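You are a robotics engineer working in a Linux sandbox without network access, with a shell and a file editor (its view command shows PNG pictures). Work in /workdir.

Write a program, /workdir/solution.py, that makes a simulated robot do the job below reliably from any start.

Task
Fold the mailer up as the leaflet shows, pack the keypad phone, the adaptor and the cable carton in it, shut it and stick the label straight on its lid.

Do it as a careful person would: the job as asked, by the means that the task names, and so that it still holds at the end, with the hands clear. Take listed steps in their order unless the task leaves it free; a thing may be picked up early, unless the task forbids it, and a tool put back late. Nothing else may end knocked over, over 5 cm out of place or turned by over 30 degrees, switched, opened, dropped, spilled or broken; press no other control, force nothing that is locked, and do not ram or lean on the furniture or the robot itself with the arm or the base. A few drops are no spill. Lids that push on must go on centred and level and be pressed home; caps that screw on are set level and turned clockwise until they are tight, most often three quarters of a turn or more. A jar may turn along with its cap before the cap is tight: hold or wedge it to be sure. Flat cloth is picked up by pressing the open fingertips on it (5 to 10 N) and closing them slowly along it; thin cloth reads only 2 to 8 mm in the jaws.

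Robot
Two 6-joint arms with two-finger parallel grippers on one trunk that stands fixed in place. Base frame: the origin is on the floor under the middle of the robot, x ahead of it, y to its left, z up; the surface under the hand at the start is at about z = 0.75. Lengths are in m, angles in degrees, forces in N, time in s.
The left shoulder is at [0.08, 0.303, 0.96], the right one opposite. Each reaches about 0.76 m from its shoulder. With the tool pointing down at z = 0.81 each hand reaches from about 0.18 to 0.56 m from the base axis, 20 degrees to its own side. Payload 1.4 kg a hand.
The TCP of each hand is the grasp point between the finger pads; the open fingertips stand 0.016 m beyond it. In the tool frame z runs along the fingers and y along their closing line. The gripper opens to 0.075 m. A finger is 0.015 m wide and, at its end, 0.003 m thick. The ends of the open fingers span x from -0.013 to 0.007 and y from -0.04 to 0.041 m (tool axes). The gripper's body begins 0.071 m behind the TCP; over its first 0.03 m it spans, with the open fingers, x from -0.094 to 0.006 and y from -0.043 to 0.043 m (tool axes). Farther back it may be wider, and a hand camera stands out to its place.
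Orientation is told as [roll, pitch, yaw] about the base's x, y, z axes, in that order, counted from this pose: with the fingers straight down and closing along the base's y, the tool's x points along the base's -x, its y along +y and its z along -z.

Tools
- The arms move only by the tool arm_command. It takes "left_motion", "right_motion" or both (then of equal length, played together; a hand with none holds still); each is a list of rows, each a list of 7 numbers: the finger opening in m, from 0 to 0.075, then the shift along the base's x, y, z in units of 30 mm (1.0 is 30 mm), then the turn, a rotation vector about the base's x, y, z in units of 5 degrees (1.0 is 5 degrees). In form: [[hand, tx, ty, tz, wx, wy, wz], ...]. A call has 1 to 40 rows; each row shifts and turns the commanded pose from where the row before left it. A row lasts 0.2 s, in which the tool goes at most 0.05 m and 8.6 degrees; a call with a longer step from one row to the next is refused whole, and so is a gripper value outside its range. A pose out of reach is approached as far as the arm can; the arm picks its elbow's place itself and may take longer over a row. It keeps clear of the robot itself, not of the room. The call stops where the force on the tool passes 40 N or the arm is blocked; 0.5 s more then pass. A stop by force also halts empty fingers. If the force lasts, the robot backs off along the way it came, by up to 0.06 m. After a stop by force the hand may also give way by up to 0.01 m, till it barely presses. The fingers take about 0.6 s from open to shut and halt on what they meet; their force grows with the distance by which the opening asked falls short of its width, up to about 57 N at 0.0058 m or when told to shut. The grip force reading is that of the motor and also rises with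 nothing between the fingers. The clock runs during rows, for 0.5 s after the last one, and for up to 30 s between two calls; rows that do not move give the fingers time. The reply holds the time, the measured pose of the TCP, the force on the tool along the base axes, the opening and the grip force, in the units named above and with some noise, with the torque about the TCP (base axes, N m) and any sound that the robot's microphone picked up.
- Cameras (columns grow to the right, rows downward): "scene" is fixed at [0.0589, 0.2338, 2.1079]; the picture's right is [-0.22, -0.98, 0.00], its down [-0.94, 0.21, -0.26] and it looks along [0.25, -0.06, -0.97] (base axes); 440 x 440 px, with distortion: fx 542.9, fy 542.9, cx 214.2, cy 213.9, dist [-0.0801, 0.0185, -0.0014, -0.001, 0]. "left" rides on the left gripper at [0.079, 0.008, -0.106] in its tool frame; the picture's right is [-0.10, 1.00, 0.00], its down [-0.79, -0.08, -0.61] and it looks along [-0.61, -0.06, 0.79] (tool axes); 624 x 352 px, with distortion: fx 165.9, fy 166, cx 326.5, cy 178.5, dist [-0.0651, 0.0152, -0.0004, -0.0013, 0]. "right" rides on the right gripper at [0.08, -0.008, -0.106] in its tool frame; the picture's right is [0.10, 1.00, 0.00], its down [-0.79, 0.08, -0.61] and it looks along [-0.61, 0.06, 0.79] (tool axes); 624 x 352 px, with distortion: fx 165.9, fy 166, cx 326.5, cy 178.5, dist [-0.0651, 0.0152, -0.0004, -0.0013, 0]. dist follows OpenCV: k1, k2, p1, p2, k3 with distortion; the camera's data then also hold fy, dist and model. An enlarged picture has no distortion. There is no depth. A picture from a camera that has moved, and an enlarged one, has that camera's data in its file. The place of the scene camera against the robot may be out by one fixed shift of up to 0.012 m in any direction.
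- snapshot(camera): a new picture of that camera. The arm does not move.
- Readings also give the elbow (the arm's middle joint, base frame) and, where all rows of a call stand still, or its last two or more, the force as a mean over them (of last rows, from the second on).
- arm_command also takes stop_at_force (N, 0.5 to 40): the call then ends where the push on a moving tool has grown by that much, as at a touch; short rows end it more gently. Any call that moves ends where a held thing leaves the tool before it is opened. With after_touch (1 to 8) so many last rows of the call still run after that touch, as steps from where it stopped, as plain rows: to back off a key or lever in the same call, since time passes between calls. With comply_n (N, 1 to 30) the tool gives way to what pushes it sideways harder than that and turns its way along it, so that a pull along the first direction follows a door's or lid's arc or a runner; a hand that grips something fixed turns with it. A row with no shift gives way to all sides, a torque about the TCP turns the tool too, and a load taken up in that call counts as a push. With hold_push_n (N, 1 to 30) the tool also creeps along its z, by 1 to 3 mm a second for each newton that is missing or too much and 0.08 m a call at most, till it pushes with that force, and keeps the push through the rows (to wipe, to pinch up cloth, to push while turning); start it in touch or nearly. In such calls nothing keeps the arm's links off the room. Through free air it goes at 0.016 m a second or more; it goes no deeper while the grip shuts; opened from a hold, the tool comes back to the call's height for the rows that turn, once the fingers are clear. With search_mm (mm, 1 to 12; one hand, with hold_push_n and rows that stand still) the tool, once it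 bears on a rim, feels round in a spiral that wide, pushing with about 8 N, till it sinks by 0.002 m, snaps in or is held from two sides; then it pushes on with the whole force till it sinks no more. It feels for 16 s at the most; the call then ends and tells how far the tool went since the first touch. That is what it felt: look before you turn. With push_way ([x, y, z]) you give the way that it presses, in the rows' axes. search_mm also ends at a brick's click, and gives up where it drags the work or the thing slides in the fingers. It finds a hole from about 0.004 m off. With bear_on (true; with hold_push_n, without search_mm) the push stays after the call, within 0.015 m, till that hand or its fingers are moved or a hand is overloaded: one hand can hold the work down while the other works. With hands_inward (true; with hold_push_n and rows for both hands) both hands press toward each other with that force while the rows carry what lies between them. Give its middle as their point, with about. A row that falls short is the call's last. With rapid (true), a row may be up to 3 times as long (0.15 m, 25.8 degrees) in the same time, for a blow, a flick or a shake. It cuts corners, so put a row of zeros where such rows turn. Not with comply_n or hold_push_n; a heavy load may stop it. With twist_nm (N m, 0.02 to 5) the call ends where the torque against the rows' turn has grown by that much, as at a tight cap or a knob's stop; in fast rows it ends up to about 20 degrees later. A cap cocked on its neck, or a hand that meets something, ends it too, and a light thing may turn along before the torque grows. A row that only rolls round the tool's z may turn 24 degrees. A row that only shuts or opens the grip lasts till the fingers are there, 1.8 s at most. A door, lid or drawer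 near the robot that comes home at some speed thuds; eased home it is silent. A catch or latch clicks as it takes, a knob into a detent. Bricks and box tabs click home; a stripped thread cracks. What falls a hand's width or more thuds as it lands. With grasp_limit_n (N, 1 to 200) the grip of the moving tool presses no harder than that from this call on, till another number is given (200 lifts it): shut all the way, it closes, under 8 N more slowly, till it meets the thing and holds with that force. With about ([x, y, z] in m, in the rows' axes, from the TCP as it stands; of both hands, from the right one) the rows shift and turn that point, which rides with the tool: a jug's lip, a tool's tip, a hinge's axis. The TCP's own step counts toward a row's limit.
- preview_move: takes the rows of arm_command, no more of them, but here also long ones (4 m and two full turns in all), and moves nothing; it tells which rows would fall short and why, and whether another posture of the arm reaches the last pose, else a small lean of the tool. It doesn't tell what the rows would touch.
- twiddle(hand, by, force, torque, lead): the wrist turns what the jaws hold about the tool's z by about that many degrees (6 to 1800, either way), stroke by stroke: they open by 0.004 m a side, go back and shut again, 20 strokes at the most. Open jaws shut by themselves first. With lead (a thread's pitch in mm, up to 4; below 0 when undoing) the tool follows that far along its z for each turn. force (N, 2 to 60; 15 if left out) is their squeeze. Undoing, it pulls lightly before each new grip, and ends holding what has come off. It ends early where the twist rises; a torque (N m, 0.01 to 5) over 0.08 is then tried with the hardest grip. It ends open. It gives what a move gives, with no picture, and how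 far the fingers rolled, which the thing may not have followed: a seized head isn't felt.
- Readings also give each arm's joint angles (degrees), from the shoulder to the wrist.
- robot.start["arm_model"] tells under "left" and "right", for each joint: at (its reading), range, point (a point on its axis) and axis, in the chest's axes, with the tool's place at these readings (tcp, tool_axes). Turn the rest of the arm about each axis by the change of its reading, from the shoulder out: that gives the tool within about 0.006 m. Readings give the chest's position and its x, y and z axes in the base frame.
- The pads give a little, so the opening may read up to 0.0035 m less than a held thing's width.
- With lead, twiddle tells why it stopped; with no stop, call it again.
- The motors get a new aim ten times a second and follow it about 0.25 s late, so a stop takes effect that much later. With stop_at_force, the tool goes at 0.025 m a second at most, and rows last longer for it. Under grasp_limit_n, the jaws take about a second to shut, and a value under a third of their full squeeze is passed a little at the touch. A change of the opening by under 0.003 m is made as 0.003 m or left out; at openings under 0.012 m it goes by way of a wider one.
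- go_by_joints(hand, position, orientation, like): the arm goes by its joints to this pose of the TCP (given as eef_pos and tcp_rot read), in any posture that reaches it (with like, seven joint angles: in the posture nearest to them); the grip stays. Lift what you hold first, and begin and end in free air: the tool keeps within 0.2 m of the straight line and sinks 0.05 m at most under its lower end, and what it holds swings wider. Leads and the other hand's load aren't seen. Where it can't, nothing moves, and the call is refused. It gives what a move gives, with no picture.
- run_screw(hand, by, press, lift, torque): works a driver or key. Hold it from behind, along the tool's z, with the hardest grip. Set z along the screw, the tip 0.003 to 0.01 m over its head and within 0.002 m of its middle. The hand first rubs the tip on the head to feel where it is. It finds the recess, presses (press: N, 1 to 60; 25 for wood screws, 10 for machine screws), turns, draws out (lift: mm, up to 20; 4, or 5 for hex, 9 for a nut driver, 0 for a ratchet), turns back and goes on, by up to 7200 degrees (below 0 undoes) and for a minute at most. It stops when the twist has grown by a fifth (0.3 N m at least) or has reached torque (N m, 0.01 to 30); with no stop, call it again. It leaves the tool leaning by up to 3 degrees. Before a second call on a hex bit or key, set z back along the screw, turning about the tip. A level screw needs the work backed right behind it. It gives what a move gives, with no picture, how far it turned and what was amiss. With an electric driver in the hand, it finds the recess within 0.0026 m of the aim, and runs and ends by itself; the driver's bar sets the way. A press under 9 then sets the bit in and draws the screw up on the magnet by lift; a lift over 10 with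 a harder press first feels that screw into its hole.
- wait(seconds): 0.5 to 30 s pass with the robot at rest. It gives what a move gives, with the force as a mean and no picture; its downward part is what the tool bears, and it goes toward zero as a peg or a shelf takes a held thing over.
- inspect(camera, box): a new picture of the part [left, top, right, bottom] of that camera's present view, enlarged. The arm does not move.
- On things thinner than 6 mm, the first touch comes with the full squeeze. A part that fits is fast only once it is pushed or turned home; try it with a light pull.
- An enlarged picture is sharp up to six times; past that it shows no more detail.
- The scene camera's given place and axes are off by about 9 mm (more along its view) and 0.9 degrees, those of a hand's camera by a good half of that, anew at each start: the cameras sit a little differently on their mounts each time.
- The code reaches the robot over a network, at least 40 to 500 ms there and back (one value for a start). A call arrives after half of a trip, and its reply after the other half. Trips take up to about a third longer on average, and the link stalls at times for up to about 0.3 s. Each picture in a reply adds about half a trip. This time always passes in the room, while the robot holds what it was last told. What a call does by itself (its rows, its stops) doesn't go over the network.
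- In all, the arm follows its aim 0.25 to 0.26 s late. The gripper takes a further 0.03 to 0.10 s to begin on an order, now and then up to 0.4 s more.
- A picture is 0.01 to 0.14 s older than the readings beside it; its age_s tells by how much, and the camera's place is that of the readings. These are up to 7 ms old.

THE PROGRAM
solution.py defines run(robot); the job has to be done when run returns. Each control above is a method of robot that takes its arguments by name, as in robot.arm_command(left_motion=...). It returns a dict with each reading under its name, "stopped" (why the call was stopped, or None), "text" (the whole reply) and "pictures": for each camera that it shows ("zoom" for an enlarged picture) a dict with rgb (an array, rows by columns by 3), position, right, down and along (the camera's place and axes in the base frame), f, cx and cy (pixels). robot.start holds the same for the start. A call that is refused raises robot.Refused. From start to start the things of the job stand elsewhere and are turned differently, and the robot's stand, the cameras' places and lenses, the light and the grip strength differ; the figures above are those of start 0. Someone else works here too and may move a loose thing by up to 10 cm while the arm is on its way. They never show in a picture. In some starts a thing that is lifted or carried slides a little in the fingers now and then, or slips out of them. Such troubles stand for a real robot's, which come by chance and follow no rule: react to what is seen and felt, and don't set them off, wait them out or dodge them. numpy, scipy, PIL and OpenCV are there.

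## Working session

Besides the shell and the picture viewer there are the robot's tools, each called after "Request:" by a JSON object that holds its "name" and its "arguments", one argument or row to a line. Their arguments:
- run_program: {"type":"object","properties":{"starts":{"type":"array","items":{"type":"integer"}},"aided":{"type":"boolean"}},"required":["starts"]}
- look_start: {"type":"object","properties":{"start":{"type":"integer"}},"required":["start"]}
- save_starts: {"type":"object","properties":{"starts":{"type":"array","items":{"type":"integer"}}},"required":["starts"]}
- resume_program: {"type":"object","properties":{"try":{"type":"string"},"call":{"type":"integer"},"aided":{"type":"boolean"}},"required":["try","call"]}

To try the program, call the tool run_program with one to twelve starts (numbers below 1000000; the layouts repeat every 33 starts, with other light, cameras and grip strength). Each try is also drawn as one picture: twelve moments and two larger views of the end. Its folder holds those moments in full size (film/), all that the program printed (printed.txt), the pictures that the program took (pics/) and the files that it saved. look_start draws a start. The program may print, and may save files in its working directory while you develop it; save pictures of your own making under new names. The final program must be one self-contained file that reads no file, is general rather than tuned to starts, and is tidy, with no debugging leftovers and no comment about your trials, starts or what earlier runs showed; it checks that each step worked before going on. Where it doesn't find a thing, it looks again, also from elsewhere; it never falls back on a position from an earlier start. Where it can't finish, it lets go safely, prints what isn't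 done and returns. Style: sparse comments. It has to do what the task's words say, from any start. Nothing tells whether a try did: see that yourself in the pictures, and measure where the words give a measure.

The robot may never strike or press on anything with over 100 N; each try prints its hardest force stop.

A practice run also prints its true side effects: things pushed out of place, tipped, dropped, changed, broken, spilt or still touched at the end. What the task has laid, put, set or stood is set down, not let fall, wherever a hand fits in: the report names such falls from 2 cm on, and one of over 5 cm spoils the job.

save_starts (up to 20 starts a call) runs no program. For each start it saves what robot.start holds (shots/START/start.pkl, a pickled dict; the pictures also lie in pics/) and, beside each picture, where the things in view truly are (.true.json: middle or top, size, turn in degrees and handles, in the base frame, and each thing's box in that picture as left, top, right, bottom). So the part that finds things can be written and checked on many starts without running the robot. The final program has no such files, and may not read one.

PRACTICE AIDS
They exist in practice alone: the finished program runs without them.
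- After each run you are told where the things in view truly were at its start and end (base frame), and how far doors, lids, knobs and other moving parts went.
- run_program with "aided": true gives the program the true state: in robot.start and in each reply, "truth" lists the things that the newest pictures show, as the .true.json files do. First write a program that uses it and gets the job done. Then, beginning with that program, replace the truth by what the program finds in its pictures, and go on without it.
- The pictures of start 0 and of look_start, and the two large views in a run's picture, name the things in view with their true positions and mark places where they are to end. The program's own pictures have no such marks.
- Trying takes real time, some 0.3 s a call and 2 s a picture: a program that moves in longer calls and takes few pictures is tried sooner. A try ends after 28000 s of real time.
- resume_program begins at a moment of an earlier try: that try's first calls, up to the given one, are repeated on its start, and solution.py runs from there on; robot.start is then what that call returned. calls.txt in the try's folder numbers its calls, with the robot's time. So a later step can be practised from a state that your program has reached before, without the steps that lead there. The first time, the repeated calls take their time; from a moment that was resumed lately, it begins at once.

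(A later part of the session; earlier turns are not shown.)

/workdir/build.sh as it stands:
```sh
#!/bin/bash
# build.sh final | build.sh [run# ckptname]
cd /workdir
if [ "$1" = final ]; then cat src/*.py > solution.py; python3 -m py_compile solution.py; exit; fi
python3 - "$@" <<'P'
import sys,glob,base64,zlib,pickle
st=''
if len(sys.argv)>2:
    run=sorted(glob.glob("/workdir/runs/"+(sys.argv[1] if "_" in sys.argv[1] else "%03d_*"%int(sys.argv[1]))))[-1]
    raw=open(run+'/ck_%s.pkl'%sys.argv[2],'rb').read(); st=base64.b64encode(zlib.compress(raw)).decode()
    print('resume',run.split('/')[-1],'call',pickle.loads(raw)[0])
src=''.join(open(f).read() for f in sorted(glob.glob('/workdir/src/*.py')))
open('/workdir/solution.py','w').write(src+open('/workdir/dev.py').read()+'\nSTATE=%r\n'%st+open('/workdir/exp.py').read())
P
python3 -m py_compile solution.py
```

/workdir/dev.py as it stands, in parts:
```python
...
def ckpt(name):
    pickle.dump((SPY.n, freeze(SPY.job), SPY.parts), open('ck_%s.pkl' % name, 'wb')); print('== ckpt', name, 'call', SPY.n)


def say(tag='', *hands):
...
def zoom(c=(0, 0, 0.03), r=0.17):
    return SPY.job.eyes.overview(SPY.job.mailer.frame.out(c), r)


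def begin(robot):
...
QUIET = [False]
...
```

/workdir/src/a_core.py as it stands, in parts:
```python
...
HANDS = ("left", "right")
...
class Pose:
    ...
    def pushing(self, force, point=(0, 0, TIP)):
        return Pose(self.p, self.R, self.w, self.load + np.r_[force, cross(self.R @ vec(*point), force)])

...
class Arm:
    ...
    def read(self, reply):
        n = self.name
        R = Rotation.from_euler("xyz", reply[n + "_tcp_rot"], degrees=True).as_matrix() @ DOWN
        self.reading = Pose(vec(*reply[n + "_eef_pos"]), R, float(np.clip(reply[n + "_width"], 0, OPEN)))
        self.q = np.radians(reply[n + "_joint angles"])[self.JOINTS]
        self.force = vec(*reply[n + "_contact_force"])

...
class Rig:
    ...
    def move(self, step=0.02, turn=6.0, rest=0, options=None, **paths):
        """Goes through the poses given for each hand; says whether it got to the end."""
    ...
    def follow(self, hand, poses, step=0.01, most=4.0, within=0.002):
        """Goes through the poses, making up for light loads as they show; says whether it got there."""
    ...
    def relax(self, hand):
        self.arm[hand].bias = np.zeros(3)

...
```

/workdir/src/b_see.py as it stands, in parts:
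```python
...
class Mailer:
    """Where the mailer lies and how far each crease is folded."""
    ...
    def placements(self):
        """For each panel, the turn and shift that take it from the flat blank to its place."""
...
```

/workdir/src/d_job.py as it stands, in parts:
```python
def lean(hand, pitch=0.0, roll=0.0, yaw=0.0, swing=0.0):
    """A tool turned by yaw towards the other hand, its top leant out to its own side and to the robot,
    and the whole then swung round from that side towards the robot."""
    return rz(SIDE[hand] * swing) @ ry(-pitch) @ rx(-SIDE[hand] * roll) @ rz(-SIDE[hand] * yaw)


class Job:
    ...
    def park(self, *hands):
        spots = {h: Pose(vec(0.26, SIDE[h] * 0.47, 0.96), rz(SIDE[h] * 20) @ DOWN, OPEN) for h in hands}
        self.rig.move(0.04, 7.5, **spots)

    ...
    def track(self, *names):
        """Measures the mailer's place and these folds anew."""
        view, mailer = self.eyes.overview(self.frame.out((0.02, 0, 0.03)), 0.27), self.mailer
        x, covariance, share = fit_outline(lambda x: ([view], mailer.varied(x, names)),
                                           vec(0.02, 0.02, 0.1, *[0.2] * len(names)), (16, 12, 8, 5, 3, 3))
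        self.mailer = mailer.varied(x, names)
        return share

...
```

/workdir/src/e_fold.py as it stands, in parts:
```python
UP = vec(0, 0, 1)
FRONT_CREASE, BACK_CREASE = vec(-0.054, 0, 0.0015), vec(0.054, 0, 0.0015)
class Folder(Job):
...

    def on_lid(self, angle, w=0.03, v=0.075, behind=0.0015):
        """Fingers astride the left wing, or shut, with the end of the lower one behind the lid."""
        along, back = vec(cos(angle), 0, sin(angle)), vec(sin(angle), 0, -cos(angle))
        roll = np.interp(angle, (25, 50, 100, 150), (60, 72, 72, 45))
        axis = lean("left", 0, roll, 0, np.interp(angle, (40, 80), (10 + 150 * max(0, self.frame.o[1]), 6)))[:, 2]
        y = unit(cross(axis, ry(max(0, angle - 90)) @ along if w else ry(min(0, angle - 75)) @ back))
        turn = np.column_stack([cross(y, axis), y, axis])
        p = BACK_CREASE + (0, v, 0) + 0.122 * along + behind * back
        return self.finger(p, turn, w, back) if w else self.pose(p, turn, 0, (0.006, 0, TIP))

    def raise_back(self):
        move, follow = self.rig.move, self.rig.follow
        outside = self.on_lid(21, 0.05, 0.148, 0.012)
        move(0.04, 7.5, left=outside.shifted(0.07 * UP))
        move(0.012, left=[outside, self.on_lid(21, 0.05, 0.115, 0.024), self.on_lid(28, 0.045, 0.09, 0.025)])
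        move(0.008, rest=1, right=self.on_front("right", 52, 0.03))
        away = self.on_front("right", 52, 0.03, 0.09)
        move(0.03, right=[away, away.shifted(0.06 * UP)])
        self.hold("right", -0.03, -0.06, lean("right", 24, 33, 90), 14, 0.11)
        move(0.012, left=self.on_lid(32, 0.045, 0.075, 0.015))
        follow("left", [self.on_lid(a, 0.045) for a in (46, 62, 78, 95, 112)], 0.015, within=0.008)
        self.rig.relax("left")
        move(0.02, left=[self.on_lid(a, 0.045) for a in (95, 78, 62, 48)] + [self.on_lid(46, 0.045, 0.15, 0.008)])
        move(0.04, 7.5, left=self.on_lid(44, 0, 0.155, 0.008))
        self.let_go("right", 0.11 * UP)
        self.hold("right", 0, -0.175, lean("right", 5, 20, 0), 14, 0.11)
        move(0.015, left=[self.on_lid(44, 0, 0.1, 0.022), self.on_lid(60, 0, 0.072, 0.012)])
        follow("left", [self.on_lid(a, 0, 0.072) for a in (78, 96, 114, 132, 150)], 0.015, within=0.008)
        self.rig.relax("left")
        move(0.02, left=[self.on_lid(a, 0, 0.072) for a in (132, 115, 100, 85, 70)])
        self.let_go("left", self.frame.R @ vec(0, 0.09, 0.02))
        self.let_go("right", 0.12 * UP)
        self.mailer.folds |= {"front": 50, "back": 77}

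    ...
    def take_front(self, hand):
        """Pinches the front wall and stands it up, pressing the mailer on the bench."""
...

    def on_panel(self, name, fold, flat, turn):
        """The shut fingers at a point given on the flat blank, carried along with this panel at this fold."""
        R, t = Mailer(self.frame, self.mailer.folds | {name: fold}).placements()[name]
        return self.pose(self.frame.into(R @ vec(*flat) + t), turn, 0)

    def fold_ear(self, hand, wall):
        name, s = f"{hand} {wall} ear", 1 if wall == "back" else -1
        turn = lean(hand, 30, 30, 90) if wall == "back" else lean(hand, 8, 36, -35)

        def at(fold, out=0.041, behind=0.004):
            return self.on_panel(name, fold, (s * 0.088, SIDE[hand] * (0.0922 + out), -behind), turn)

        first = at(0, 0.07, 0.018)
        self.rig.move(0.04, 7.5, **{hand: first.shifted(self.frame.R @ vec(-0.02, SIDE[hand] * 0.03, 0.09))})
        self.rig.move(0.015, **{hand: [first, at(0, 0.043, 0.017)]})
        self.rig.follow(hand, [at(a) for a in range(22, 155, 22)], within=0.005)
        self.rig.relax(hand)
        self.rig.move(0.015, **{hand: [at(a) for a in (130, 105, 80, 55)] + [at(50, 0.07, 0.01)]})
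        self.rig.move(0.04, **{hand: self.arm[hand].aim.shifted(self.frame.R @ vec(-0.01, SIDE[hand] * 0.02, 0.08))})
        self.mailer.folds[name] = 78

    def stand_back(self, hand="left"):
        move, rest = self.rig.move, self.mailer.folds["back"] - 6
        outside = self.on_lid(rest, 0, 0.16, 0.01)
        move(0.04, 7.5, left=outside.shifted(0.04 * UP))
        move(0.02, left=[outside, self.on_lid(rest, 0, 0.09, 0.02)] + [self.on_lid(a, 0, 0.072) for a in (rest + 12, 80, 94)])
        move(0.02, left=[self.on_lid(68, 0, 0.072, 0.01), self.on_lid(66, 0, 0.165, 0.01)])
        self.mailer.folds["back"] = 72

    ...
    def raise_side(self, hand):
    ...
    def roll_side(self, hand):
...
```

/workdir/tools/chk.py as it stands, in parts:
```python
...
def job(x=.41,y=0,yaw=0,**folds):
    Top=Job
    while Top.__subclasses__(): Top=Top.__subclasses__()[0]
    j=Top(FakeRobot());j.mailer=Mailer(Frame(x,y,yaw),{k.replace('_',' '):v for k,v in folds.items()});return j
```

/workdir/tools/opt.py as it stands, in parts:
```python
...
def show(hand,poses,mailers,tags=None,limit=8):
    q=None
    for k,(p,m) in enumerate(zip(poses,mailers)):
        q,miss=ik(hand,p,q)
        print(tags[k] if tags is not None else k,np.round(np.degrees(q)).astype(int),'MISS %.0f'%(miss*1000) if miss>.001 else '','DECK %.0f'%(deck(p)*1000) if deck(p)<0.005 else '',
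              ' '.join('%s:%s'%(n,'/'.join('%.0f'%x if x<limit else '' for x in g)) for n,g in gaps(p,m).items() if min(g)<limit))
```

```bash
cd /workdir
python3 - <<'P'
s=open('src/e_fold.py').read()
s=s.replace("p = BACK_CREASE + (0, v, 0) + 0.122 * along + behind * back","p = BACK_CREASE + (0, v, 0) + np.interp(angle, (112, 150), (0.122, 0.05)) * along + behind * back")
s=s.replace('''follow("left", [self.on_lid(a, 0, 0.072) for a in (78, 96, 114, 132, 150)], 0.015, within=0.008)
        self.rig.relax("left")
        move(0.02, left=[self.on_lid(a, 0, 0.072) for a in (132, 115, 100, 85, 70)])''','''follow("left", [self.on_lid(a, 0, 0.072) for a in (78, 96, 112, 130, 148, 162)], 0.015, within=0.02)
        follow("left", [self.on_lid(174, 0, 0.06).pushing(-10 * UP)], 0.015)
        self.rig.relax("left")
        move(0.02, left=[self.on_lid(a, 0, 0.072) for a in (160, 145, 128, 112, 96, 80)])''')
s=s.replace('{"front": 50, "back": 77}','{"front": 40, "back": 88}')
s=s.replace("range(22, 155, 22)","range(24, 170, 24)").replace("(130, 105, 80, 55)] + [at(50, 0.07, 0.01)]","(145, 120, 95, 70)] + [at(65, 0.07, 0.01)]").replace("self.mailer.folds[name] = 78","self.mailer.folds[name] = 86")
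s=s.replace("(rest + 12, 80, 94)","(rest + 12, 85, 96)").replace("self.on_lid(68, 0, 0.072, 0.01), self.on_lid(66, 0, 0.165, 0.01)","self.on_lid(84, 0, 0.072, 0.01), self.on_lid(82, 0, 0.165, 0.01)").replace('self.mailer.folds["back"] = 72','self.mailer.folds["back"] = 88')
open('src/e_fold.py','w').write(s)
P
cat > /tmp/t.py <<'P'
exec(open('/workdir/tools/opt.py').read())
for y in (0,.11):
 j=job(.41,y,0)
 A=(96,112,130,148,162,174)
 show('left',[j.on_lid(a,0,.072) for a in A],[Mailer(j.frame,dict(back=a,front=10)) for a in A],A)
P
python3 /tmp/t.py
cat > exp.py <<'P'
def run(robot):
    j=begin(robot)
    j.raise_back(); j.park(*HANDS); j.track('front','back','lid','left back ear','right back ear'); ckpt('back')
P
./build.sh 41 cracked
```

```text
96 [  7  41 103   1  22  29]   lid:-0/-1/ lwing:7/-4/7
112 [ 10  33 111   6  29  12]   lid:-0/1/ lwing:7/1/
130 [ 14  33 112   8  39  -5]   lid:0/2/ lwing:7/4/
148 [ 18  37 108  12  49 -19]   back:-0/4/ lid:5/5/
162 [ 19  37 111   9  50 -32]   back:-0/5/
174 [ 21  36 115   5  51 -46]   bench:8// floor:5// back:0/6/
96 [ -8  48  86  51  18 -13]   lid:-0/-1/ lwing:7/-4/7
112 [ -6  38  99  44  24 -24]   lid:-0/1/ lwing:7/1/
130 [ -3  35 107  34  34 -32]   lid:0/2/ lwing:7/4/
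148 [  2  37 108  28  44 -40]   back:-0/4/ lid:5/5/
162 [  3  35 112  24  46 -53]   back:-0/5/
174 [  4  34 117  20  46 -68]   bench:8// floor:5// back:0/6/
resume 041_start22 call 99
```

Request:
{"name": "resume_program", "arguments": {
  "try": "041_start22",
  "call": 99,
  "aided": true
}}

```text
start 22: the program ran to its end; ended at 233 s after 35 calls; force stops 0; side effects: none; picture: runs/048_start22/film.png
truly, at the start (base frame, m): mailer middle [0.383, -0.005, 0.751], turned -96.0 degrees; keypad phone middle [0.407, 0.303, 0.758], turned 165.0 degrees; mailer inside top [0.387, -0.005, 0.753], turned -96.0 degrees; adaptor middle [0.557, 0.204, 0.761], turned -84.0 degrees; cable carton middle [0.68, 0.129, 0.759], turned 166.0 degrees; label middle [0.544, -0.313, 0.825], turned -106.0 degrees; mailer right front ear middle [0.287, -0.111, 0.751], turned to -0.0 degrees (shut 90.0, open 0.0); mailer right outer wall middle [0.369, -0.132, 0.751], turned to -0.0 degrees (shut 90.0, open 0.0); mailer right wall top middle [0.365, -0.166, 0.751], turned to 0.0 degrees (shut 90.0, open 0.0); mailer front wall middle [0.299, 0.005, 0.751], turned to -0.0 degrees (shut 90.0, open 0.0); mailer right inner wall middle [0.361, -0.2, 0.751], turned to 0.0 degrees (shut 90.0, open 0.0); mailer right back ear middle [0.454, -0.13, 0.751], turned to 0.0 degrees (shut 90.0, open 0.0); mailer back wall middle [0.468, -0.014, 0.751], turned to -0.0 degrees (shut 90.0, open 0.0); mailer left front ear middle [0.313, 0.12, 0.751], turned to -0.0 degrees (shut 90.0, open 0.0); mailer left wall top middle [0.401, 0.157, 0.751], turned to 0.0 degrees (shut 90.0, open 0.0); mailer left inner wall middle [0.405, 0.191, 0.751], turned to 0.0 degrees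 (shut 90.0, open 0.0)
truly, at the end (base frame, m): mailer middle [0.381, 0.009, 0.751], turned -81.0 degrees; keypad phone middle [0.407, 0.303, 0.758], turned 165.0 degrees; mailer inside top [0.385, 0.01, 0.753], turned -81.0 degrees; adaptor middle [0.557, 0.204, 0.761], turned -84.0 degrees; cable carton middle [0.68, 0.129, 0.759], turned 166.0 degrees; label middle [0.544, -0.313, 0.825], turned -106.0 degrees; blue lead middle [0.403, 0.513, 0.752]; green lead middle [0.403, 0.401, 0.752]; blue plug middle [0.511, 0.489, 0.755], turned -90.0 degrees; green plug middle [0.512, 0.425, 0.756], turned -90.0 degrees; blue plug middle [0.51, 0.537, 0.754], turned -90.0 degrees; green plug middle [0.512, 0.377, 0.756], turned -90.0 degrees; mailer left inner wall middle [0.349, 0.203, 0.753], turned to 0.5 degrees (shut 90.0, open 0.0); mailer left wall top middle [0.355, 0.17, 0.752], turned to 0.6 degrees (shut 90.0, open 0.0); mailer right inner wall middle [0.413, -0.185, 0.751], turned to 0.6 degrees (shut 90.0, open 0.0); mailer left lid wing middle [0.46, 0.132, 0.859], turned to 1.9 degrees (shut 90.0, open 0.0)
truly, parts that move: mailer right front ear turns from 90 (shut) to 0 (open) degrees: -0 at the start, -0 to -0 on the way, 0 at the end; mailer right outer wall turns from 90 (shut) to 0 (open) degrees: -0 at the start, -0.2 to 2.4 on the way, 0.1 at the end; mailer right wall top turns from 90 (shut) to 0 (open) degrees: 0 at the start, -0.7 to 1 on the way, -0.6 at the end; mailer front wall turns from 90 (shut) to 0 (open) degrees: -0 at the start, -0 to 51.6 on the way, 50.4 at the end; mailer right inner wall turns from 90 (shut) to 0 (open) degrees: 0 at the start, 0 to 1.3 on the way, 0.6 at the end; mailer right back ear turns from 90 (shut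) to 0 (open) degrees: 0 at the start, -0.9 to 0.2 on the way, 0.2 at the end; mailer back wall turns from 90 (shut) to 0 (open) degrees: -0 at the start, -0 to 134.9 on the way, 67.3 at the end; mailer left front ear turns from 90 (shut) to 0 (open) degrees: -0 at the start, -0 to 0.4 on the way, 0.4 at the end
100 raise_bac+3 L[165 133 122] F[-1 0 0] w50 m[13 -6 2] -0 fw=52
101 raise_bac+4 L[163 80 51] F[3 0 -1] w44 m[13 -7 2] -0 bw=26 fw=52 llwg=2
102 raise_bac+5 R[-76 -56 30] F[0 0 1] w30 m[13 -7 2] -0 bw=26 fw=51 llwg=2
103 raise_bac+7 R[-109 -55 134] F[0 1 -2] w30 m[13 -7 2] -0 bw=26 fw=50 llwg=2
104 hold+2 R[-29 -61 120] F[-3 -1 1] w0 m[13 -7 2] -0 bw=26 fw=50 llwg=2
105 hold+3 R[-34 -63 5] F[-1 -1 11] w0 m[13 -7 1] -1 bw=26 fw=50 llwg=2
106 hold+4 R[-35 -65 2] F[-2 -1 18] w0 m[13 -7 1] -1 bw=27 fw=50 llwg=2
107 raise_bac+9 L[157 70 64] F[6 1 -2] w44 m[13 -7 1] -1 bw=33 fw=50 llwg=6
108 follow+4 L[128 71 92] F[4 1 -2] w44 m[13 -7 1] -1 bw=46 fw=50 llwg=11 l=2
109 follow+4 L[96 70 113] F[4 1 -3] w44 m[13 -7 2] -1 bw=60 fw=50 llwg=13 l=4
110 follow+4 L[61 72 125] F[5 0 -2] w44 m[13 -7 2] -0 bw=77 fw=50 llwg=6 l=5
111 follow+4 L[26 72 126] F[4 2 -1] w44 m[13 -7 1] -0 bw=92 fw=50 llwg=4 l=5
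112 follow+4 L[-10 71 120] F[4 0 -1] w44 m[13 -7 1] -0 bw=110 fw=50 llwg=2 l=5
113 raise_bac+12 L[129 141 98] F[-3 -2 0] w44 m[13 -7 1] -0 bw=49 fw=50 llwg=2
114 raise_bac+13 L[156 156 82] F[2 2 -1] w0 m[13 -7 1] -0 bw=49 fw=50 llwg=2
115 let_go+4 R[-30 -61 117] F[0 0 -1] w0 m[14 -6 1] -0 bw=49 fw=50 llwg=2
116 hold+2 R[ 1 -177 115] F[-2 0 0] w0 m[14 -6 1] -0 llwg=2
117 hold+3 R[ 0 -178 2] F[3 -1 10] w0 m[14 -6 2] -0 llwg=2
118 hold+4 R[ 0 -178 0] F[1 -1 18] w0 m[14 -6 2] -0 llwg=2
119 raise_bac+16 L[133 75 95] F[3 1 -1] w0 m[14 -6 7] -0 t3 bw=61 llwg=4 row=2
120 follow+4 L[88 74 115] F[4 1 -2] w0 m[14 -6 8] -0 t3 bw=78 llwg=7 l=2 row=2
121 follow+4 L[53 71 124] F[3 0 -1] w0 m[14 -6 12] -0 t5 bw=96 llwg=5 l=2 row=2
122 follow+4 L[16 71 120] F[4 0 0] w0 m[8 -5 2] 1 llwg=2 l=4
123 follow+4 L[5 70 74] F[4 1 0] w0 m[8 -5 2] 1 llwg=2 l=4
124 follow+4 L[20 69 42] F[0 1 3] w0 m[8 -5 2] 1 bw=135 llwg=2
125 follow+4 L[16 69 24] F[4 1 2] w0 m[-13 -4 1] 8 bw=122 llwg=2
126 follow+4 L[16 74 2] F[3 5 15] w0 m[-17 -4 2] 9 bw=114 llwg=5
127 follow+4 L[15 72 4] F[7 5 9] w0 m[-17 -4 2] 9 bw=114 llwg=5
128 follow+4 L[14 71 4] F[6 7 7] w0 m[-18 -4 2] 9 bw=115 llwg=5
129 follow+4 L[14 72 4] F[5 5 5] w0 m[-18 -4 2] 9 bw=115 llwg=5
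130 raise_bac+20 L[85 71 121] F[-4 -1 1] w0 m[-28 -5 2] 12 bw=67 llwg=2
131 let_go+4 L[83 163 140] F[-1 -1 0] w0 m[-28 -5 2] 12 llwg=2
132 let_go+4 R[ 2 -175 124] F[0 0 -1] w0 m[-28 -5 1] 12 llwg=2
   track [382.  16.] 6.5 {'front': 40, 'back': 74, 'lid': 6, 'left back ear': 0, 'right back ear': -3} 0.2
134 seen m[-1 -7 1] 3 llwg=2
== ckpt back call 134
```

```bash
cd /workdir
python3 - <<'P'
s=open('src/e_fold.py').read()
s=s.replace("np.interp(angle, (112, 150), (0.122, 0.05)) * along","reach * along").replace("def on_lid(self, angle, w=0.03, v=0.075, behind=0.0015)","def on_lid(self, angle, w=0.03, v=0.072, behind=0.0015, reach=0.122)")
s=s.replace('''for a in (78, 96, 112, 130, 148, 162)], 0.015, within=0.02)
        follow("left", [self.on_lid(174, 0, 0.06).pushing(-10 * UP)], 0.015)
        self.rig.relax("left")
        move(0.02, left=[self.on_lid(a, 0, 0.072) for a in (160, 145, 128, 112, 96, 80)])''','''for a in (78, 96, 114, 132, 146, 156)], 0.015, within=0.02)
        self.rig.relax("left")
        follow("left", [self.on_lid(a, 0, 0.06, reach=r).pushing(-f * UP)
                        for a, r, f in ((158, 0.09, 3), (160, 0.055, 5), (174, 0.052, 12))], 0.015, within=0.003)
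        self.rig.relax("left")
        move(0.02, left=[self.on_lid(a, 0, reach=r) for a, r in ((160, 0.055), (140, 0.07), (120, 0.09), (100, 0.11), (80, 0.12))])''')
open('src/e_fold.py','w').write(s)
P
cat > exp.py <<'P'
def run(robot):
    j=begin(robot)
    j.raise_back(); j.park(*HANDS); j.track('front','back','lid','left back ear','right back ear'); ckpt('back')
P
./build.sh 41 cracked
```

```text
resume 041_start22 call 99
```

Request:
{"name": "resume_program", "arguments": {
  "try": "041_start22",
  "call": 99,
  "aided": true
}}

```text
start 22: the program ran to its end; ended at 236 s after 37 calls; force stops 0; side effects: none; picture: runs/049_start22/film.png
truly, at the start (base frame, m): mailer middle [0.383, -0.005, 0.751], turned -96.0 degrees; keypad phone middle [0.407, 0.303, 0.758], turned 165.0 degrees; mailer inside top [0.387, -0.005, 0.753], turned -96.0 degrees; adaptor middle [0.557, 0.204, 0.761], turned -84.0 degrees; cable carton middle [0.68, 0.129, 0.759], turned 166.0 degrees; label middle [0.544, -0.313, 0.825], turned -106.0 degrees; mailer right front ear middle [0.287, -0.111, 0.751], turned to -0.0 degrees (shut 90.0, open 0.0); mailer right outer wall middle [0.369, -0.132, 0.751], turned to -0.0 degrees (shut 90.0, open 0.0); mailer right wall top middle [0.365, -0.166, 0.751], turned to 0.0 degrees (shut 90.0, open 0.0); mailer front wall middle [0.299, 0.005, 0.751], turned to -0.0 degrees (shut 90.0, open 0.0); mailer right inner wall middle [0.361, -0.2, 0.751], turned to 0.0 degrees (shut 90.0, open 0.0); mailer right back ear middle [0.454, -0.13, 0.751], turned to 0.0 degrees (shut 90.0, open 0.0); mailer back wall middle [0.468, -0.014, 0.751], turned to -0.0 degrees (shut 90.0, open 0.0); mailer left front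 ear middle [0.313, 0.12, 0.751], turned to -0.0 degrees (shut 90.0, open 0.0); mailer left wall top middle [0.401, 0.157, 0.751], turned to 0.0 degrees (shut 90.0, open 0.0); mailer left inner wall middle [0.405, 0.191, 0.751], turned to 0.0 degrees (shut 90.0, open 0.0)
truly, at the end (base frame, m): mailer middle [0.379, 0.008, 0.752], turned -80.0 degrees; keypad phone middle [0.407, 0.303, 0.758], turned 165.0 degrees; mailer inside top [0.383, 0.009, 0.753], turned -80.0 degrees; adaptor middle [0.557, 0.204, 0.761], turned -84.0 degrees; cable carton middle [0.68, 0.129, 0.759], turned 166.0 degrees; label middle [0.544, -0.313, 0.825], turned -106.0 degrees; blue lead middle [0.403, 0.513, 0.752]; green lead middle [0.403, 0.401, 0.752]; blue plug middle [0.511, 0.489, 0.755], turned -90.0 degrees; green plug middle [0.512, 0.425, 0.756], turned -90.0 degrees; blue plug middle [0.51, 0.537, 0.754], turned -90.0 degrees; green plug middle [0.512, 0.377, 0.756], turned -90.0 degrees; mailer left inner wall middle [0.345, 0.202, 0.752], turned to -0.1 degrees (shut 90.0, open 0.0); mailer left wall top middle [0.351, 0.168, 0.752], turned to -0.1 degrees (shut 90.0, open 0.0); mailer right inner wall middle [0.413, -0.185, 0.752], turned to 0.6 degrees (shut 90.0, open 0.0); mailer left lid wing middle [0.429, 0.126, 0.866], turned to 2.1 degrees (shut 90.0, open 0.0)
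truly, parts that move: mailer right front ear turns from 90 (shut) to 0 (open) degrees: -0 at the start, -0 to -0 on the way, 0 at the end; mailer right outer wall turns from 90 (shut) to 0 (open) degrees: -0 at the start, -0.1 to 2.4 on the way, 0 at the end; mailer right wall top turns from 90 (shut) to 0 (open) degrees: 0 at the start, -0.7 to 1.3 on the way, -0.6 at the end; mailer front wall turns from 90 (shut) to 0 (open) degrees: -0 at the start, -0 to 51.6 on the way, 50.3 at the end; mailer right inner wall turns from 90 (shut) to 0 (open) degrees: 0 at the start, 0 to 1.3 on the way, 0.6 at the end; mailer right back ear turns from 90 (shut) to 0 (open) degrees: 0 at the start, -9.4 to 0.2 on the way, -0.6 at the end; mailer back wall turns from 90 (shut) to 0 (open) degrees: -0 at the start, -0 to 141.1 on the way, 78.2 at the end; mailer left front ear turns from 90 (shut) to 0 (open) degrees: -0 at the start, -0 to 0.4 on the way, 0.4 at the end

102 raise_bac+5 R[-76 -56 30] F[0 0 1] w30 m[13 -7 2] -0 bw=26 fw=51
103 raise_bac+7 R[-108 -54 135] F[1 1 -1] w30 m[13 -7 1] -0 bw=26 fw=50
104 hold+2 R[-28 -60 121] F[-2 -2 -1] w0 m[13 -7 2] -0 bw=26 fw=50
105 hold+3 R[-33 -63 5] F[0 0 12] w0 m[13 -7 1] -0 bw=26 fw=50
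106 hold+4 R[-35 -65 3] F[-2 -1 18] w0 m[13 -7 1] -0 bw=26 fw=50
107 raise_bac+9 L[157 71 63] F[6 2 -1] w44 m[14 -7 1] -1 bw=33 fw=50 llwg=5
108 follow+4 L[127 68 92] F[5 -1 -2] w44 m[14 -7 1] -1 bw=47 fw=50 llwg=12 l=2
109 follow+4 L[96 67 113] F[5 1 -2] w44 m[14 -7 2] -1 bw=61 fw=50 llwg=13 l=4
110 follow+4 L[62 69 125] F[4 2 -2] w44 m[13 -7 2] -1 bw=77 fw=50 llwg=6 l=5
111 follow+4 L[25 68 127] F[5 2 -1] w44 m[13 -7 1] -1 bw=93 fw=50 llwg=4 l=5
112 follow+4 L[-9 68 120] F[5 0 -2] w44 m[13 -7 1] -0 bw=110 fw=50 llwg=2 l=4
113 raise_bac+12 L[129 141 98] F[-5 -2 1] w44 m[13 -7 1] -0 bw=49 fw=50 llwg=2
114 raise_bac+13 L[155 155 80] F[-4 -3 2] w0 m[13 -7 1] -0 bw=49 fw=50 llwg=2
115 let_go+4 R[-31 -61 117] F[1 0 -2] w0 m[14 -6 1] -0 bw=49 fw=50 llwg=2
116 hold+2 R[ 0 -177 114] F[-3 1 -1] w0 m[14 -6 1] -0 llwg=2
117 hold+3 R[ 1 -176 2] F[1 1 9] w0 m[14 -6 2] -0 llwg=2
118 hold+4 R[ 0 -177 0] F[1 -1 17] w0 m[14 -6 2] -0 llwg=2
119 raise_bac+16 L[133 75 95] F[4 1 -1] w0 m[14 -6 8] -0 t3 bw=61 llwg=4 row=2
120 follow+4 L[88 74 114] F[2 0 -2] w0 m[14 -6 9] -0 t4 bw=78 llwg=7 l=2 row=2
121 follow+4 L[53 71 124] F[3 1 -2] w0 m[14 -6 12] -0 t5 bw=97 llwg=5 l=2 row=2
122 follow+4 L[13 70 119] F[4 -1 0] w0 m[8 -5 2] 1 llwg=2 l=4
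123 follow+4 L[-24 71 97] F[2 0 1] w0 m[8 -5 2] 1 llwg=2 l=4
124 follow+4 L[-38 67 80] F[3 1 2] w0 m[8 -5 2] 1 lbe=-2 llwg=2 l=10 rbe=-2
125 follow+4 L[-50 64 63] F[0 1 4] w0 m[8 -5 2] 1 fw=50 llwg=2 l=25 rbe=-6
126 follow+4 L[-6 52 51] F[1 0 6] w0 m[8 -5 1] 1 bw=141 lbe=-9 llwg=2 l=16 rbe=-9
127 follow+4 L[10 64 15] F[1 1 5] w0 m[-21 -5 1] 10 bw=122 llwg=2
128 follow+4 L[0 69 2] F[1 3 14] w0 m[-30 -6 2] 13 bw=109 llwg=3
129 follow+4 L[1 67 5] F[5 3 7] w0 m[-30 -6 2] 13 bw=109 llwg=3
130 follow+4 L[1 66 5] F[2 5 9] w0 m[-30 -6 2] 13 bw=109 llwg=3
131 follow+4 L[1 67 5] F[4 4 7] w0 m[-30 -6 2] 13 bw=109 llwg=3
132 raise_bac+22 L[83 71 119] F[-4 -1 1] w0 m[-30 -6 2] 13 bw=78 llwg=2 l=8
133 let_go+4 L[82 160 136] F[-4 -3 0] w0 m[-30 -6 2] 13 llwg=2 l=8
134 let_go+4 R[-2 -173 125] F[-1 0 -1] w0 m[-30 -6 2] 13 llwg=2 l=8
   track [369.  12.] 10.4 {'front': 49, 'back': 80, 'lid': 4, 'left back ear': 14, 'right back ear': 11} 0.64
136 seen m[10 -6 2] -0 llwg=2
== ckpt back call 136
```

```bash
cd /workdir
python3 - <<'P'
s=open('src/e_fold.py').read()
i=s.index('        follow("left", [self.on_lid(a, 0, 0.072) for a in (78, 96, 114, 132, 146, 156)]')
k=s.index('        self.rig.relax("left")\n        move(0.02, left=[self.on_lid(a, 0, reach=r)')
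s=s[:i]+'''        sweep = ((78, 0.072, 0.122, 0), (96, 0.06, 0.122, 0), (114, 0.045, 0.122, 1), (130, 0.03, 0.115, 2), (142, 0.03, 0.098, 4),
                 (152, 0.03, 0.085, 6), (162, 0.03, 0.08, 8), (170, 0.03, 0.078, 10))
        follow("left", [self.on_lid(a, 0, v, reach=r).pushing(-f * UP) for a, v, r, f in sweep], 0.015, 6, 0.003)
'''+s[k:]
s=s.replace("[self.on_lid(a, 0, reach=r) for a, r in ((160, 0.055), (140, 0.07), (120, 0.09), (100, 0.11), (80, 0.12))]","[self.on_lid(a, 0, v, reach=r) for a, v, r in ((155, 0.03, 0.08), (138, 0.04, 0.09), (120, 0.05, 0.1), (100, 0.06, 0.11), (80, 0.07, 0.12))]")
s=s.replace('lean("right", 5, 20, 0), 14, 0.11)','lean("right", 5, 20, 0), 19, 0.11)')
open('src/e_fold.py','w').write(s)
P
cat > exp.py <<'P'
def run(robot):
    j=begin(robot)
    QUIET[0]=True
    h=j.hold
    def hold(*a):
        h(*a)
        if a[2]<-.1: QUIET[0]=False
    j.hold=hold
    j.raise_back(); del j.hold; j.park(*HANDS); j.track('front','back','lid'); ckpt('back')
P
./build.sh 41 cracked
```

```text
resume 041_start22 call 99
```

Request:
{"name": "resume_program", "arguments": {
  "try": "041_start22",
  "call": 99,
  "aided": true
}}

```text
start 22: the program ran to its end; ended at 232 s after 34 calls; force stops 0; side effects: none; picture: runs/050_start22/film.png
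truly, at the start (base frame, m): mailer middle [0.383, -0.005, 0.751], turned -96.0 degrees; keypad phone middle [0.407, 0.303, 0.758], turned 165.0 degrees; mailer inside top [0.387, -0.005, 0.753], turned -96.0 degrees; adaptor middle [0.557, 0.204, 0.761], turned -84.0 degrees; cable carton middle [0.68, 0.129, 0.759], turned 166.0 degrees; label middle [0.544, -0.313, 0.825], turned -106.0 degrees; mailer right front ear middle [0.287, -0.111, 0.751], turned to -0.0 degrees (shut 90.0, open 0.0); mailer right outer wall middle [0.369, -0.132, 0.751], turned to -0.0 degrees (shut 90.0, open 0.0); mailer right wall top middle [0.365, -0.166, 0.751], turned to 0.0 degrees (shut 90.0, open 0.0); mailer front wall middle [0.299, 0.005, 0.751], turned to -0.0 degrees (shut 90.0, open 0.0); mailer right inner wall middle [0.361, -0.2, 0.751], turned to 0.0 degrees (shut 90.0, open 0.0); mailer right back ear middle [0.454, -0.13, 0.751], turned to 0.0 degrees (shut 90.0, open 0.0); mailer back wall middle [0.468, -0.014, 0.751], turned to -0.0 degrees (shut 90.0, open 0.0); mailer left front ear middle [0.313, 0.12, 0.751], turned to -0.0 degrees (shut 90.0, open 0.0); mailer left wall top middle [0.401, 0.157, 0.751], turned to 0.0 degrees (shut 90.0, open 0.0); mailer left inner wall middle [0.405, 0.191, 0.751], turned to 0.0 degrees (shut 90.0, open 0.0)
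truly, at the end (base frame, m): mailer middle [0.36, 0.003, 0.752], turned -74.0 degrees; keypad phone middle [0.407, 0.303, 0.758], turned 165.0 degrees; mailer inside top [0.364, 0.004, 0.753], turned -74.0 degrees; adaptor middle [0.557, 0.204, 0.761], turned -84.0 degrees; cable carton middle [0.68, 0.129, 0.759], turned 166.0 degrees; label middle [0.544, -0.313, 0.825], turned -106.0 degrees; blue lead middle [0.403, 0.513, 0.752]; green lead middle [0.403, 0.401, 0.752]; blue plug middle [0.511, 0.489, 0.755], turned -90.0 degrees; green plug middle [0.512, 0.425, 0.756], turned -90.0 degrees; blue plug middle [0.51, 0.537, 0.754], turned -90.0 degrees; green plug middle [0.512, 0.377, 0.756], turned -90.0 degrees; mailer left inner wall middle [0.307, 0.193, 0.752], turned to 0.1 degrees (shut 90.0, open 0.0); mailer left wall top middle [0.316, 0.16, 0.752], turned to 0.1 degrees (shut 90.0, open 0.0); mailer left lid wing middle [0.398, 0.126, 0.866], turned to 2.1 degrees (shut 90.0, open 0.0); mailer right inner wall middle [0.413, -0.186, 0.752], turned to 0.1 degrees (shut 90.0, open 0.0)
truly, parts that move: mailer right front ear turns from 90 (shut) to 0 (open) degrees: -0 at the start, -0 to -0 on the way, 0 at the end; mailer right outer wall turns from 90 (shut) to 0 (open) degrees: -0 at the start, -0.1 to 2.6 on the way, -0 at the end; mailer right wall top turns from 90 (shut) to 0 (open) degrees: 0 at the start, -1 to 1.2 on the way, -0 at the end; mailer front wall turns from 90 (shut) to 0 (open) degrees: -0 at the start, -0 to 51.6 on the way, 50 at the end; mailer right inner wall turns from 90 (shut) to 0 (open) degrees: 0 at the start, 0 to 1.4 on the way, 0.1 at the end; mailer right back ear turns from 90 (shut) to 0 (open) degrees: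 0 at the start, -21.3 to 0.2 on the way, -10.3 at the end; mailer back wall turns from 90 (shut) to 0 (open) degrees: -0 at the start, -0 to 147 on the way, 82 at the end; mailer left front ear turns from 90 (shut) to 0 (open) degrees: -0 at the start, -0 to 0.4 on the way, 0.4 at the end
119 raise_bac+16 L[133 75 95] F[3 1 -1] w0 m[14 -6 7] -0 t3 bw=60 llwg=4 row=2
120 follow+4 L[89 74 115] F[4 0 -2] w0 m[14 -6 9] -0 t4 bw=78 llwg=7 l=2 row=2
121 follow+4 L[53 61 126] F[4 2 -1] w0 m[14 -7 13] -0 t5 bw=96 llwg=5 l=2 row=3
122 follow+4 L[11 44 112] F[4 0 0] w0 m[14 -6 2] -0 llwg=2 l=4
123 follow+4 L[-17 30 89] F[4 0 0] w0 m[14 -6 2] -0 fw=50 llwg=2 l=4
124 follow+4 L[-14 29 67] F[2 1 4] w0 m[14 -6 2] -0 bw=138 fw=50 llwg=2 l=10 rbe=-3
125 follow+4 L[-2 24 52] F[2 1 7] w0 m[14 -6 2] -0 bw=141 fw=50 llwg=2 l=9 rbe=-7
126 follow+4 L[6 24 41] F[6 0 10] w0 m[13 -6 1] -0 bw=144 fw=50 lbe=-14 llwg=2 l=2 rbe=-14
127 follow+4 L[0 24 35] F[6 2 18] w0 m[13 -6 1] -0 bw=147 fw=50 lbe=-21 llwg=2 l=2 rbe=-21
  [128] STOP stopped in row 1 (left hand): the arm was blocked (hand on something o
128 follow+4 L[16 18 47] F[1 0 1] w0 m[11 -6 1] -0 bw=137 lbe=-10 llwg=2 rbe=-10
129 raise_bac+21 L[65 75 105] F[-3 -1 1] w0 m[-48 -12 1] 19 bw=82 lbe=-10 llwg=2 rbe=-10
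130 let_go+4 L[64 164 128] F[-3 -1 0] w0 m[-48 -12 1] 19 lbe=-10 llwg=2 rbe=-10
131 let_go+4 R[ 0 -176 119] F[0 -1 -1] w0 m[-48 -12 2] 19 lbe=-10 llwg=2 rbe=-10
   track [350.   7.] 16.0 {'front': 49, 'back': 84, 'lid': -4} 0.57
133 seen m[9 -7 2] -0 llwg=2
== ckpt back call 133
```

```bash
cd /workdir
python3 - <<'P'
s=open('src/e_fold.py').read()
s=s.replace('''(152, 0.03, 0.085, 6), (162, 0.03, 0.08, 8), (170, 0.03, 0.078, 10))''','''(150, 0.03, 0.088, 7), (154, 0.03, 0.084, 12))''').replace("for a, v, r, f in sweep], 0.015, 6, 0.003)","for a, v, r, f in sweep], 0.015, 4, 0.03)")
s=s.replace("((155, 0.03, 0.08), (138, 0.04, 0.09)","((148, 0.03, 0.085), (135, 0.04, 0.09)").replace('"back": 88}','"back": 82}').replace('{"front": 40,','{"front": 50,').replace('self.mailer.folds["back"] = 88','self.mailer.folds["back"] = 82')
s=s.replace("self.on_lid(84, 0, 0.072, 0.01), self.on_lid(82, 0, 0.165, 0.01)","self.on_lid(78, 0, 0.072, 0.01), self.on_lid(76, 0, 0.165, 0.01)")
s=s.replace("first = at(0, 0.07, 0.018)","first = at(-5, 0.07, 0.018)").replace("at(0, 0.043, 0.017)","at(-5, 0.043, 0.017)")
open('src/e_fold.py','w').write(s)
P
cat > exp.py <<'P'
def run(robot):
    j=begin(robot)
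    QUIET[0]=True
    j.raise_back(); j.park(*HANDS); j.track('front','back','lid'); ckpt('back')
    j.take_front('right'); j.track('back'); ckpt('held')
    j.fold_ear('left','back'); j.fold_ear('left','front'); j.park('left'); j.track('back','left back ear','left front ear')
    j.stand_back(); say('stood'); ckpt('ears')
    QUIET[0]=False
    j.raise_side('left'); ckpt('up')
    j.roll_side('left'); j.park('left'); ckpt('left'); zoom()
P
./build.sh 41 cracked
```

```text
resume 041_start22 call 99
```

Request:
{"name": "resume_program", "arguments": {
  "try": "041_start22",
  "call": 99,
  "aided": true
}}

```text
start 22: the program ran to its end; ended at 335 s after 87 calls; force stops 0; side effects: mp box front is still touched; picture: runs/051_start22/film.png
truly, at the start (base frame, m): mailer middle [0.383, -0.005, 0.751], turned -96.0 degrees; keypad phone middle [0.407, 0.303, 0.758], turned 165.0 degrees; mailer inside top [0.387, -0.005, 0.753], turned -96.0 degrees; adaptor middle [0.557, 0.204, 0.761], turned -84.0 degrees; cable carton middle [0.68, 0.129, 0.759], turned 166.0 degrees; label middle [0.544, -0.313, 0.825], turned -106.0 degrees; mailer right front ear middle [0.287, -0.111, 0.751], turned to -0.0 degrees (shut 90.0, open 0.0); mailer right outer wall middle [0.369, -0.132, 0.751], turned to -0.0 degrees (shut 90.0, open 0.0); mailer right wall top middle [0.365, -0.166, 0.751], turned to 0.0 degrees (shut 90.0, open 0.0); mailer front wall middle [0.299, 0.005, 0.751], turned to -0.0 degrees (shut 90.0, open 0.0); mailer right inner wall middle [0.361, -0.2, 0.751], turned to 0.0 degrees (shut 90.0, open 0.0); mailer right back ear middle [0.454, -0.13, 0.751], turned to 0.0 degrees (shut 90.0, open 0.0); mailer back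 wall middle [0.468, -0.014, 0.751], turned to -0.0 degrees (shut 90.0, open 0.0); mailer left front ear middle [0.313, 0.12, 0.751], turned to -0.0 degrees (shut 90.0, open 0.0); mailer left wall top middle [0.401, 0.157, 0.751], turned to 0.0 degrees (shut 90.0, open 0.0); mailer left inner wall middle [0.405, 0.191, 0.751], turned to 0.0 degrees (shut 90.0, open 0.0)
truly, at the end (base frame, m): mailer middle [0.431, 0.01, 0.751], turned -93.0 degrees; keypad phone middle [0.407, 0.303, 0.758], turned 165.0 degrees; mailer inside top [0.435, 0.01, 0.753], turned -93.0 degrees; adaptor middle [0.557, 0.204, 0.761], turned -84.0 degrees; cable carton middle [0.68, 0.129, 0.759], turned 166.0 degrees; label middle [0.544, -0.313, 0.825], turned -106.0 degrees; mailer front wall middle [0.376, 0.013, 0.783], turned to 86.8 degrees (shut 90.0, open 0.0); mailer right front ear middle [0.37, -0.103, 0.782], turned to 0.2 degrees (shut 90.0, open 0.0); mailer right outer wall middle [0.425, -0.117, 0.752], turned to 0.7 degrees (shut 90.0, open 0.0); mailer back wall middle [0.494, 0.007, 0.782], turned to 74.3 degrees (shut 90.0, open 0.0); mailer right wall top middle [0.423, -0.152, 0.752], turned to 1.2 degrees (shut 90.0, open 0.0); mailer right back ear middle [0.49, -0.109, 0.78], turned to -4.6 degrees (shut 90.0, open 0.0); mailer left front ear middle [0.404, 0.105, 0.783], turned to 87.5 degrees (shut 90.0, open 0.0); mailer lid middle [0.516, 0.006, 0.863], turned to 1.0 degrees (shut 90.0, open 0.0); mailer right inner wall middle [0.422, -0.186, 0.754], turned to 1.2 degrees (shut 90.0, open 0.0); mailer right lid wing middle [0.51, -0.101, 0.863], turned to 0.1 degrees (shut 90.0, open 0.0)
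truly, parts that move: mailer right front ear turns from 90 (shut) to 0 (open) degrees: -0 at the start, -0 to 0.2 on the way, 0.2 at the end; mailer right outer wall turns from 90 (shut) to 0 (open) degrees: -0 at the start, -0 to 2.6 on the way, 0.7 at the end; mailer right wall top turns from 90 (shut) to 0 (open) degrees: 0 at the start, -0.9 to 5.2 on the way, 1.2 at the end; mailer front wall turns from 90 (shut) to 0 (open) degrees: -0 at the start, -0 to 86.8 on the way, 86.8 at the end; mailer right inner wall turns from 90 (shut) to 0 (open) degrees: 0 at the start, 0 to 1.4 on the way, 1.2 at the end; mailer right back ear turns from 90 (shut) to 0 (open) degrees: 0 at the start, -13.4 to 0.2 on the way, -4.6 at the end; mailer back wall turns from 90 (shut) to 0 (open) degrees: -0 at the start, -0 to 143.8 on the way, 74.3 at the end; mailer left front ear turns from 90 (shut) to 0 (open) degrees: -0 at the start, -0 to 169.1 on the way, 87.5 at the end
ckpt back call 131
   track [415.  14.] -2.1 {'back': 76} 0.47
137 seen m[11 -3 1] 0 bw=75 fw=82 rbe=-5
== ckpt held call 137
   track [416.  14.] -2.0 {'back': 60, 'left back ear': 86, 'left front ear': 86} 0.55
161 seen m[11 -4 1] 0 bw=58 fw=82 lbe=77 lfe=88 rbe=-5
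164 stood m[11 -4 1] 0 bw=78 fw=82 lbe=77 lfe=88 llwg=2 rbe=-5
== ckpt ears call 164
165 raise_sid+4 L[2 246 100] F[2 2 -1] w0 m[11 -4 1] 0 bw=78 fw=82 lfe=88 rbe=-5
166 raise_sid+5 R[-57 -46 50] F[-1 2 5] w2 g56 m[15 -5 23] -1 t9 bw=77 fw=76 lfe=88 rbe=-5 row=3 rwt=5
167 raise_sid+6 L[2 204 44] F[-2 0 0] w0 m[16 -6 24] -1 t9 bw=77 fw=76 lbe=77 lfe=88 low=4 lwt=2 row=3 rwt=5
168 raise_sid+7 R[-57 -35 39] F[-2 -2 2] w2 g56 m[16 1 4] 0 t2 bw=76 fw=75 lbe=77 lfe=88 liw=7 low=19 lwt=8
169 stand_fro+1 R[-61 -40 32] F[0 2 15] w2 g56 m[15 -2 1] -1 bw=76 fw=77 lbe=77 lfe=88 liw=7 low=20 lwt=8
170 follow+4 L[3 186 66] F[3 4 -2] w0 m[15 -2 1] -1 bw=76 fw=77 lbe=77 lfe=88 liw=10 llwg=2 low=29 lwt=10
171 follow+4 L[-1 157 91] F[2 2 -1] w0 m[15 -2 1] -1 bw=76 fw=77 lbe=77 lfe=88 liw=7 llwg=2 low=51 lwt=8
172 follow+4 L[-2 130 104] F[1 1 -1] w0 m[15 -2 1] -1 bw=74 fw=76 lbe=81 lfe=88 liw=7 llwg=2 low=67 lwt=8
173 follow+4 L[-1 101 111] F[0 0 -1] w0 m[15 -2 1] -1 bw=73 fw=76 lbe=87 lfe=88 liw=6 llwg=2 low=84 lwt=7
174 stand_fro+1 R[-54 -41 33] F[-1 -1 12] w2 g56 m[15 -2 1] -1 bw=73 fw=86 lbe=87 lfe=89 liw=6 llwg=2 low=84 lwt=7
== ckpt up call 174
175 follow+4 L[1 84 111] F[-2 2 0] w0 m[15 -2 1] -1 bw=73 fw=87 lbe=90 lfe=90 liw=9 llwg=2 low=90 lwt=10
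176 follow+4 L[1 76 104] F[-3 4 0] w20 m[15 -2 1] -1 fw=87 lbe=92 lfe=90 liw=14 llwg=2 low=90 lwt=29
177 follow+4 L[1 71 90] F[-2 1 2] w45 m[15 -2 1] -1 fw=87 lbe=95 lfe=90 liw=14 llwg=2 low=90 lwt=51
178 follow+4 L[1 71 76] F[-3 1 2] w58 m[15 -2 1] -1 bw=73 fw=87 lbe=96 lfe=90 liw=20 llwg=2 low=90 lwt=63
179 follow+4 L[2 74 66] F[0 -1 8] w58 m[15 -2 1] -1 bw=73 fw=87 lbe=93 lfe=89 liw=27 llwg=2 low=88 lwt=69
180 follow+4 L[1 83 37] F[0 -1 4] w50 m[15 -2 1] -1 bw=73 fw=87 lbe=95 lfe=90 liw=79 llwg=2 low=90 lwt=55
181 follow+4 L[2 85 34] F[0 -1 4] w36 m[15 -2 1] -1 bw=73 fw=87 lbe=89 lfe=89 liw=96 llwg=2 low=89 lwt=48
182 roll_side+5 L[2 94 32] F[0 1 7] w9 g46 m[15 -3 1] -1 bw=74 fw=87 lbe=90 lfe=90 liw=124 llwg=2 low=90 lwt=54
183 roll_side+6 L[4 86 27] F[1 0 2] w40 m[15 -3 1] -1 bw=74 fw=87 lbe=89 lfe=89 liw=104 llwg=2 low=89 lwt=44
184 let_go+4 L[-2 89 110] F[0 -1 -1] w40 m[15 -3 1] -1 bw=74 fw=87 lbe=77 lfe=88 liw=68 llwg=2 low=51 lwt=34
== ckpt left call 185
```

```bash
cd /workdir
python3 - <<'P'
s=open('src/e_fold.py').read()
s=s.replace("(154, 0.03, 0.084, 12))","(153, 0.03, 0.084, 13), (153, 0.03, 0.084, 18))")
s=s.replace('''    def on_panel(self, name, fold, flat, turn):
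        """The shut fingers at a point given on the flat blank, carried along with this panel at this fold."""
        R, t = Mailer(self.frame, self.mailer.folds | {name: fold}).placements()[name]''','''    def on_panel(self, name, folds, flat, turn):
        """The shut fingers at a point given on the flat blank, carried along with this panel by these folds."""
        R, t = Mailer(self.frame, self.mailer.folds | folds).placements()[name]''')
s=s.replace('''            return self.on_panel(name, fold, (s * 0.088''','''            give = np.interp(fold, (95, 170), (0, 20 * (wall == "back")))
            return self.on_panel(name, {name: fold, wall: self.mailer.folds[wall] - give}, (s * 0.088''')
s=s.replace("range(24, 170, 24)","(25, 50, 75, 100, 125, 150, 172)")
open('src/e_fold.py','w').write(s)
P
cat > exp.py <<'P'
def run(robot):
    j=begin(robot)
    QUIET[0]=True
    j.raise_back(); j.park(*HANDS); j.track('front','back','lid'); ckpt('back')
    j.take_front('right'); j.track('back'); ckpt('held')
    j.fold_ear('left','back'); j.fold_ear('left','front'); j.park('left'); j.track('back','left back ear','left front ear')
    j.stand_back(); say('stood'); ckpt('ears')
    j.raise_side('left'); say('up'); ckpt('up')
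    QUIET[0]=False
    j.roll_side('left'); j.park('left'); ckpt('left'); zoom()
P
./build.sh 41 cracked
```

```text
resume 041_start22 call 99
```

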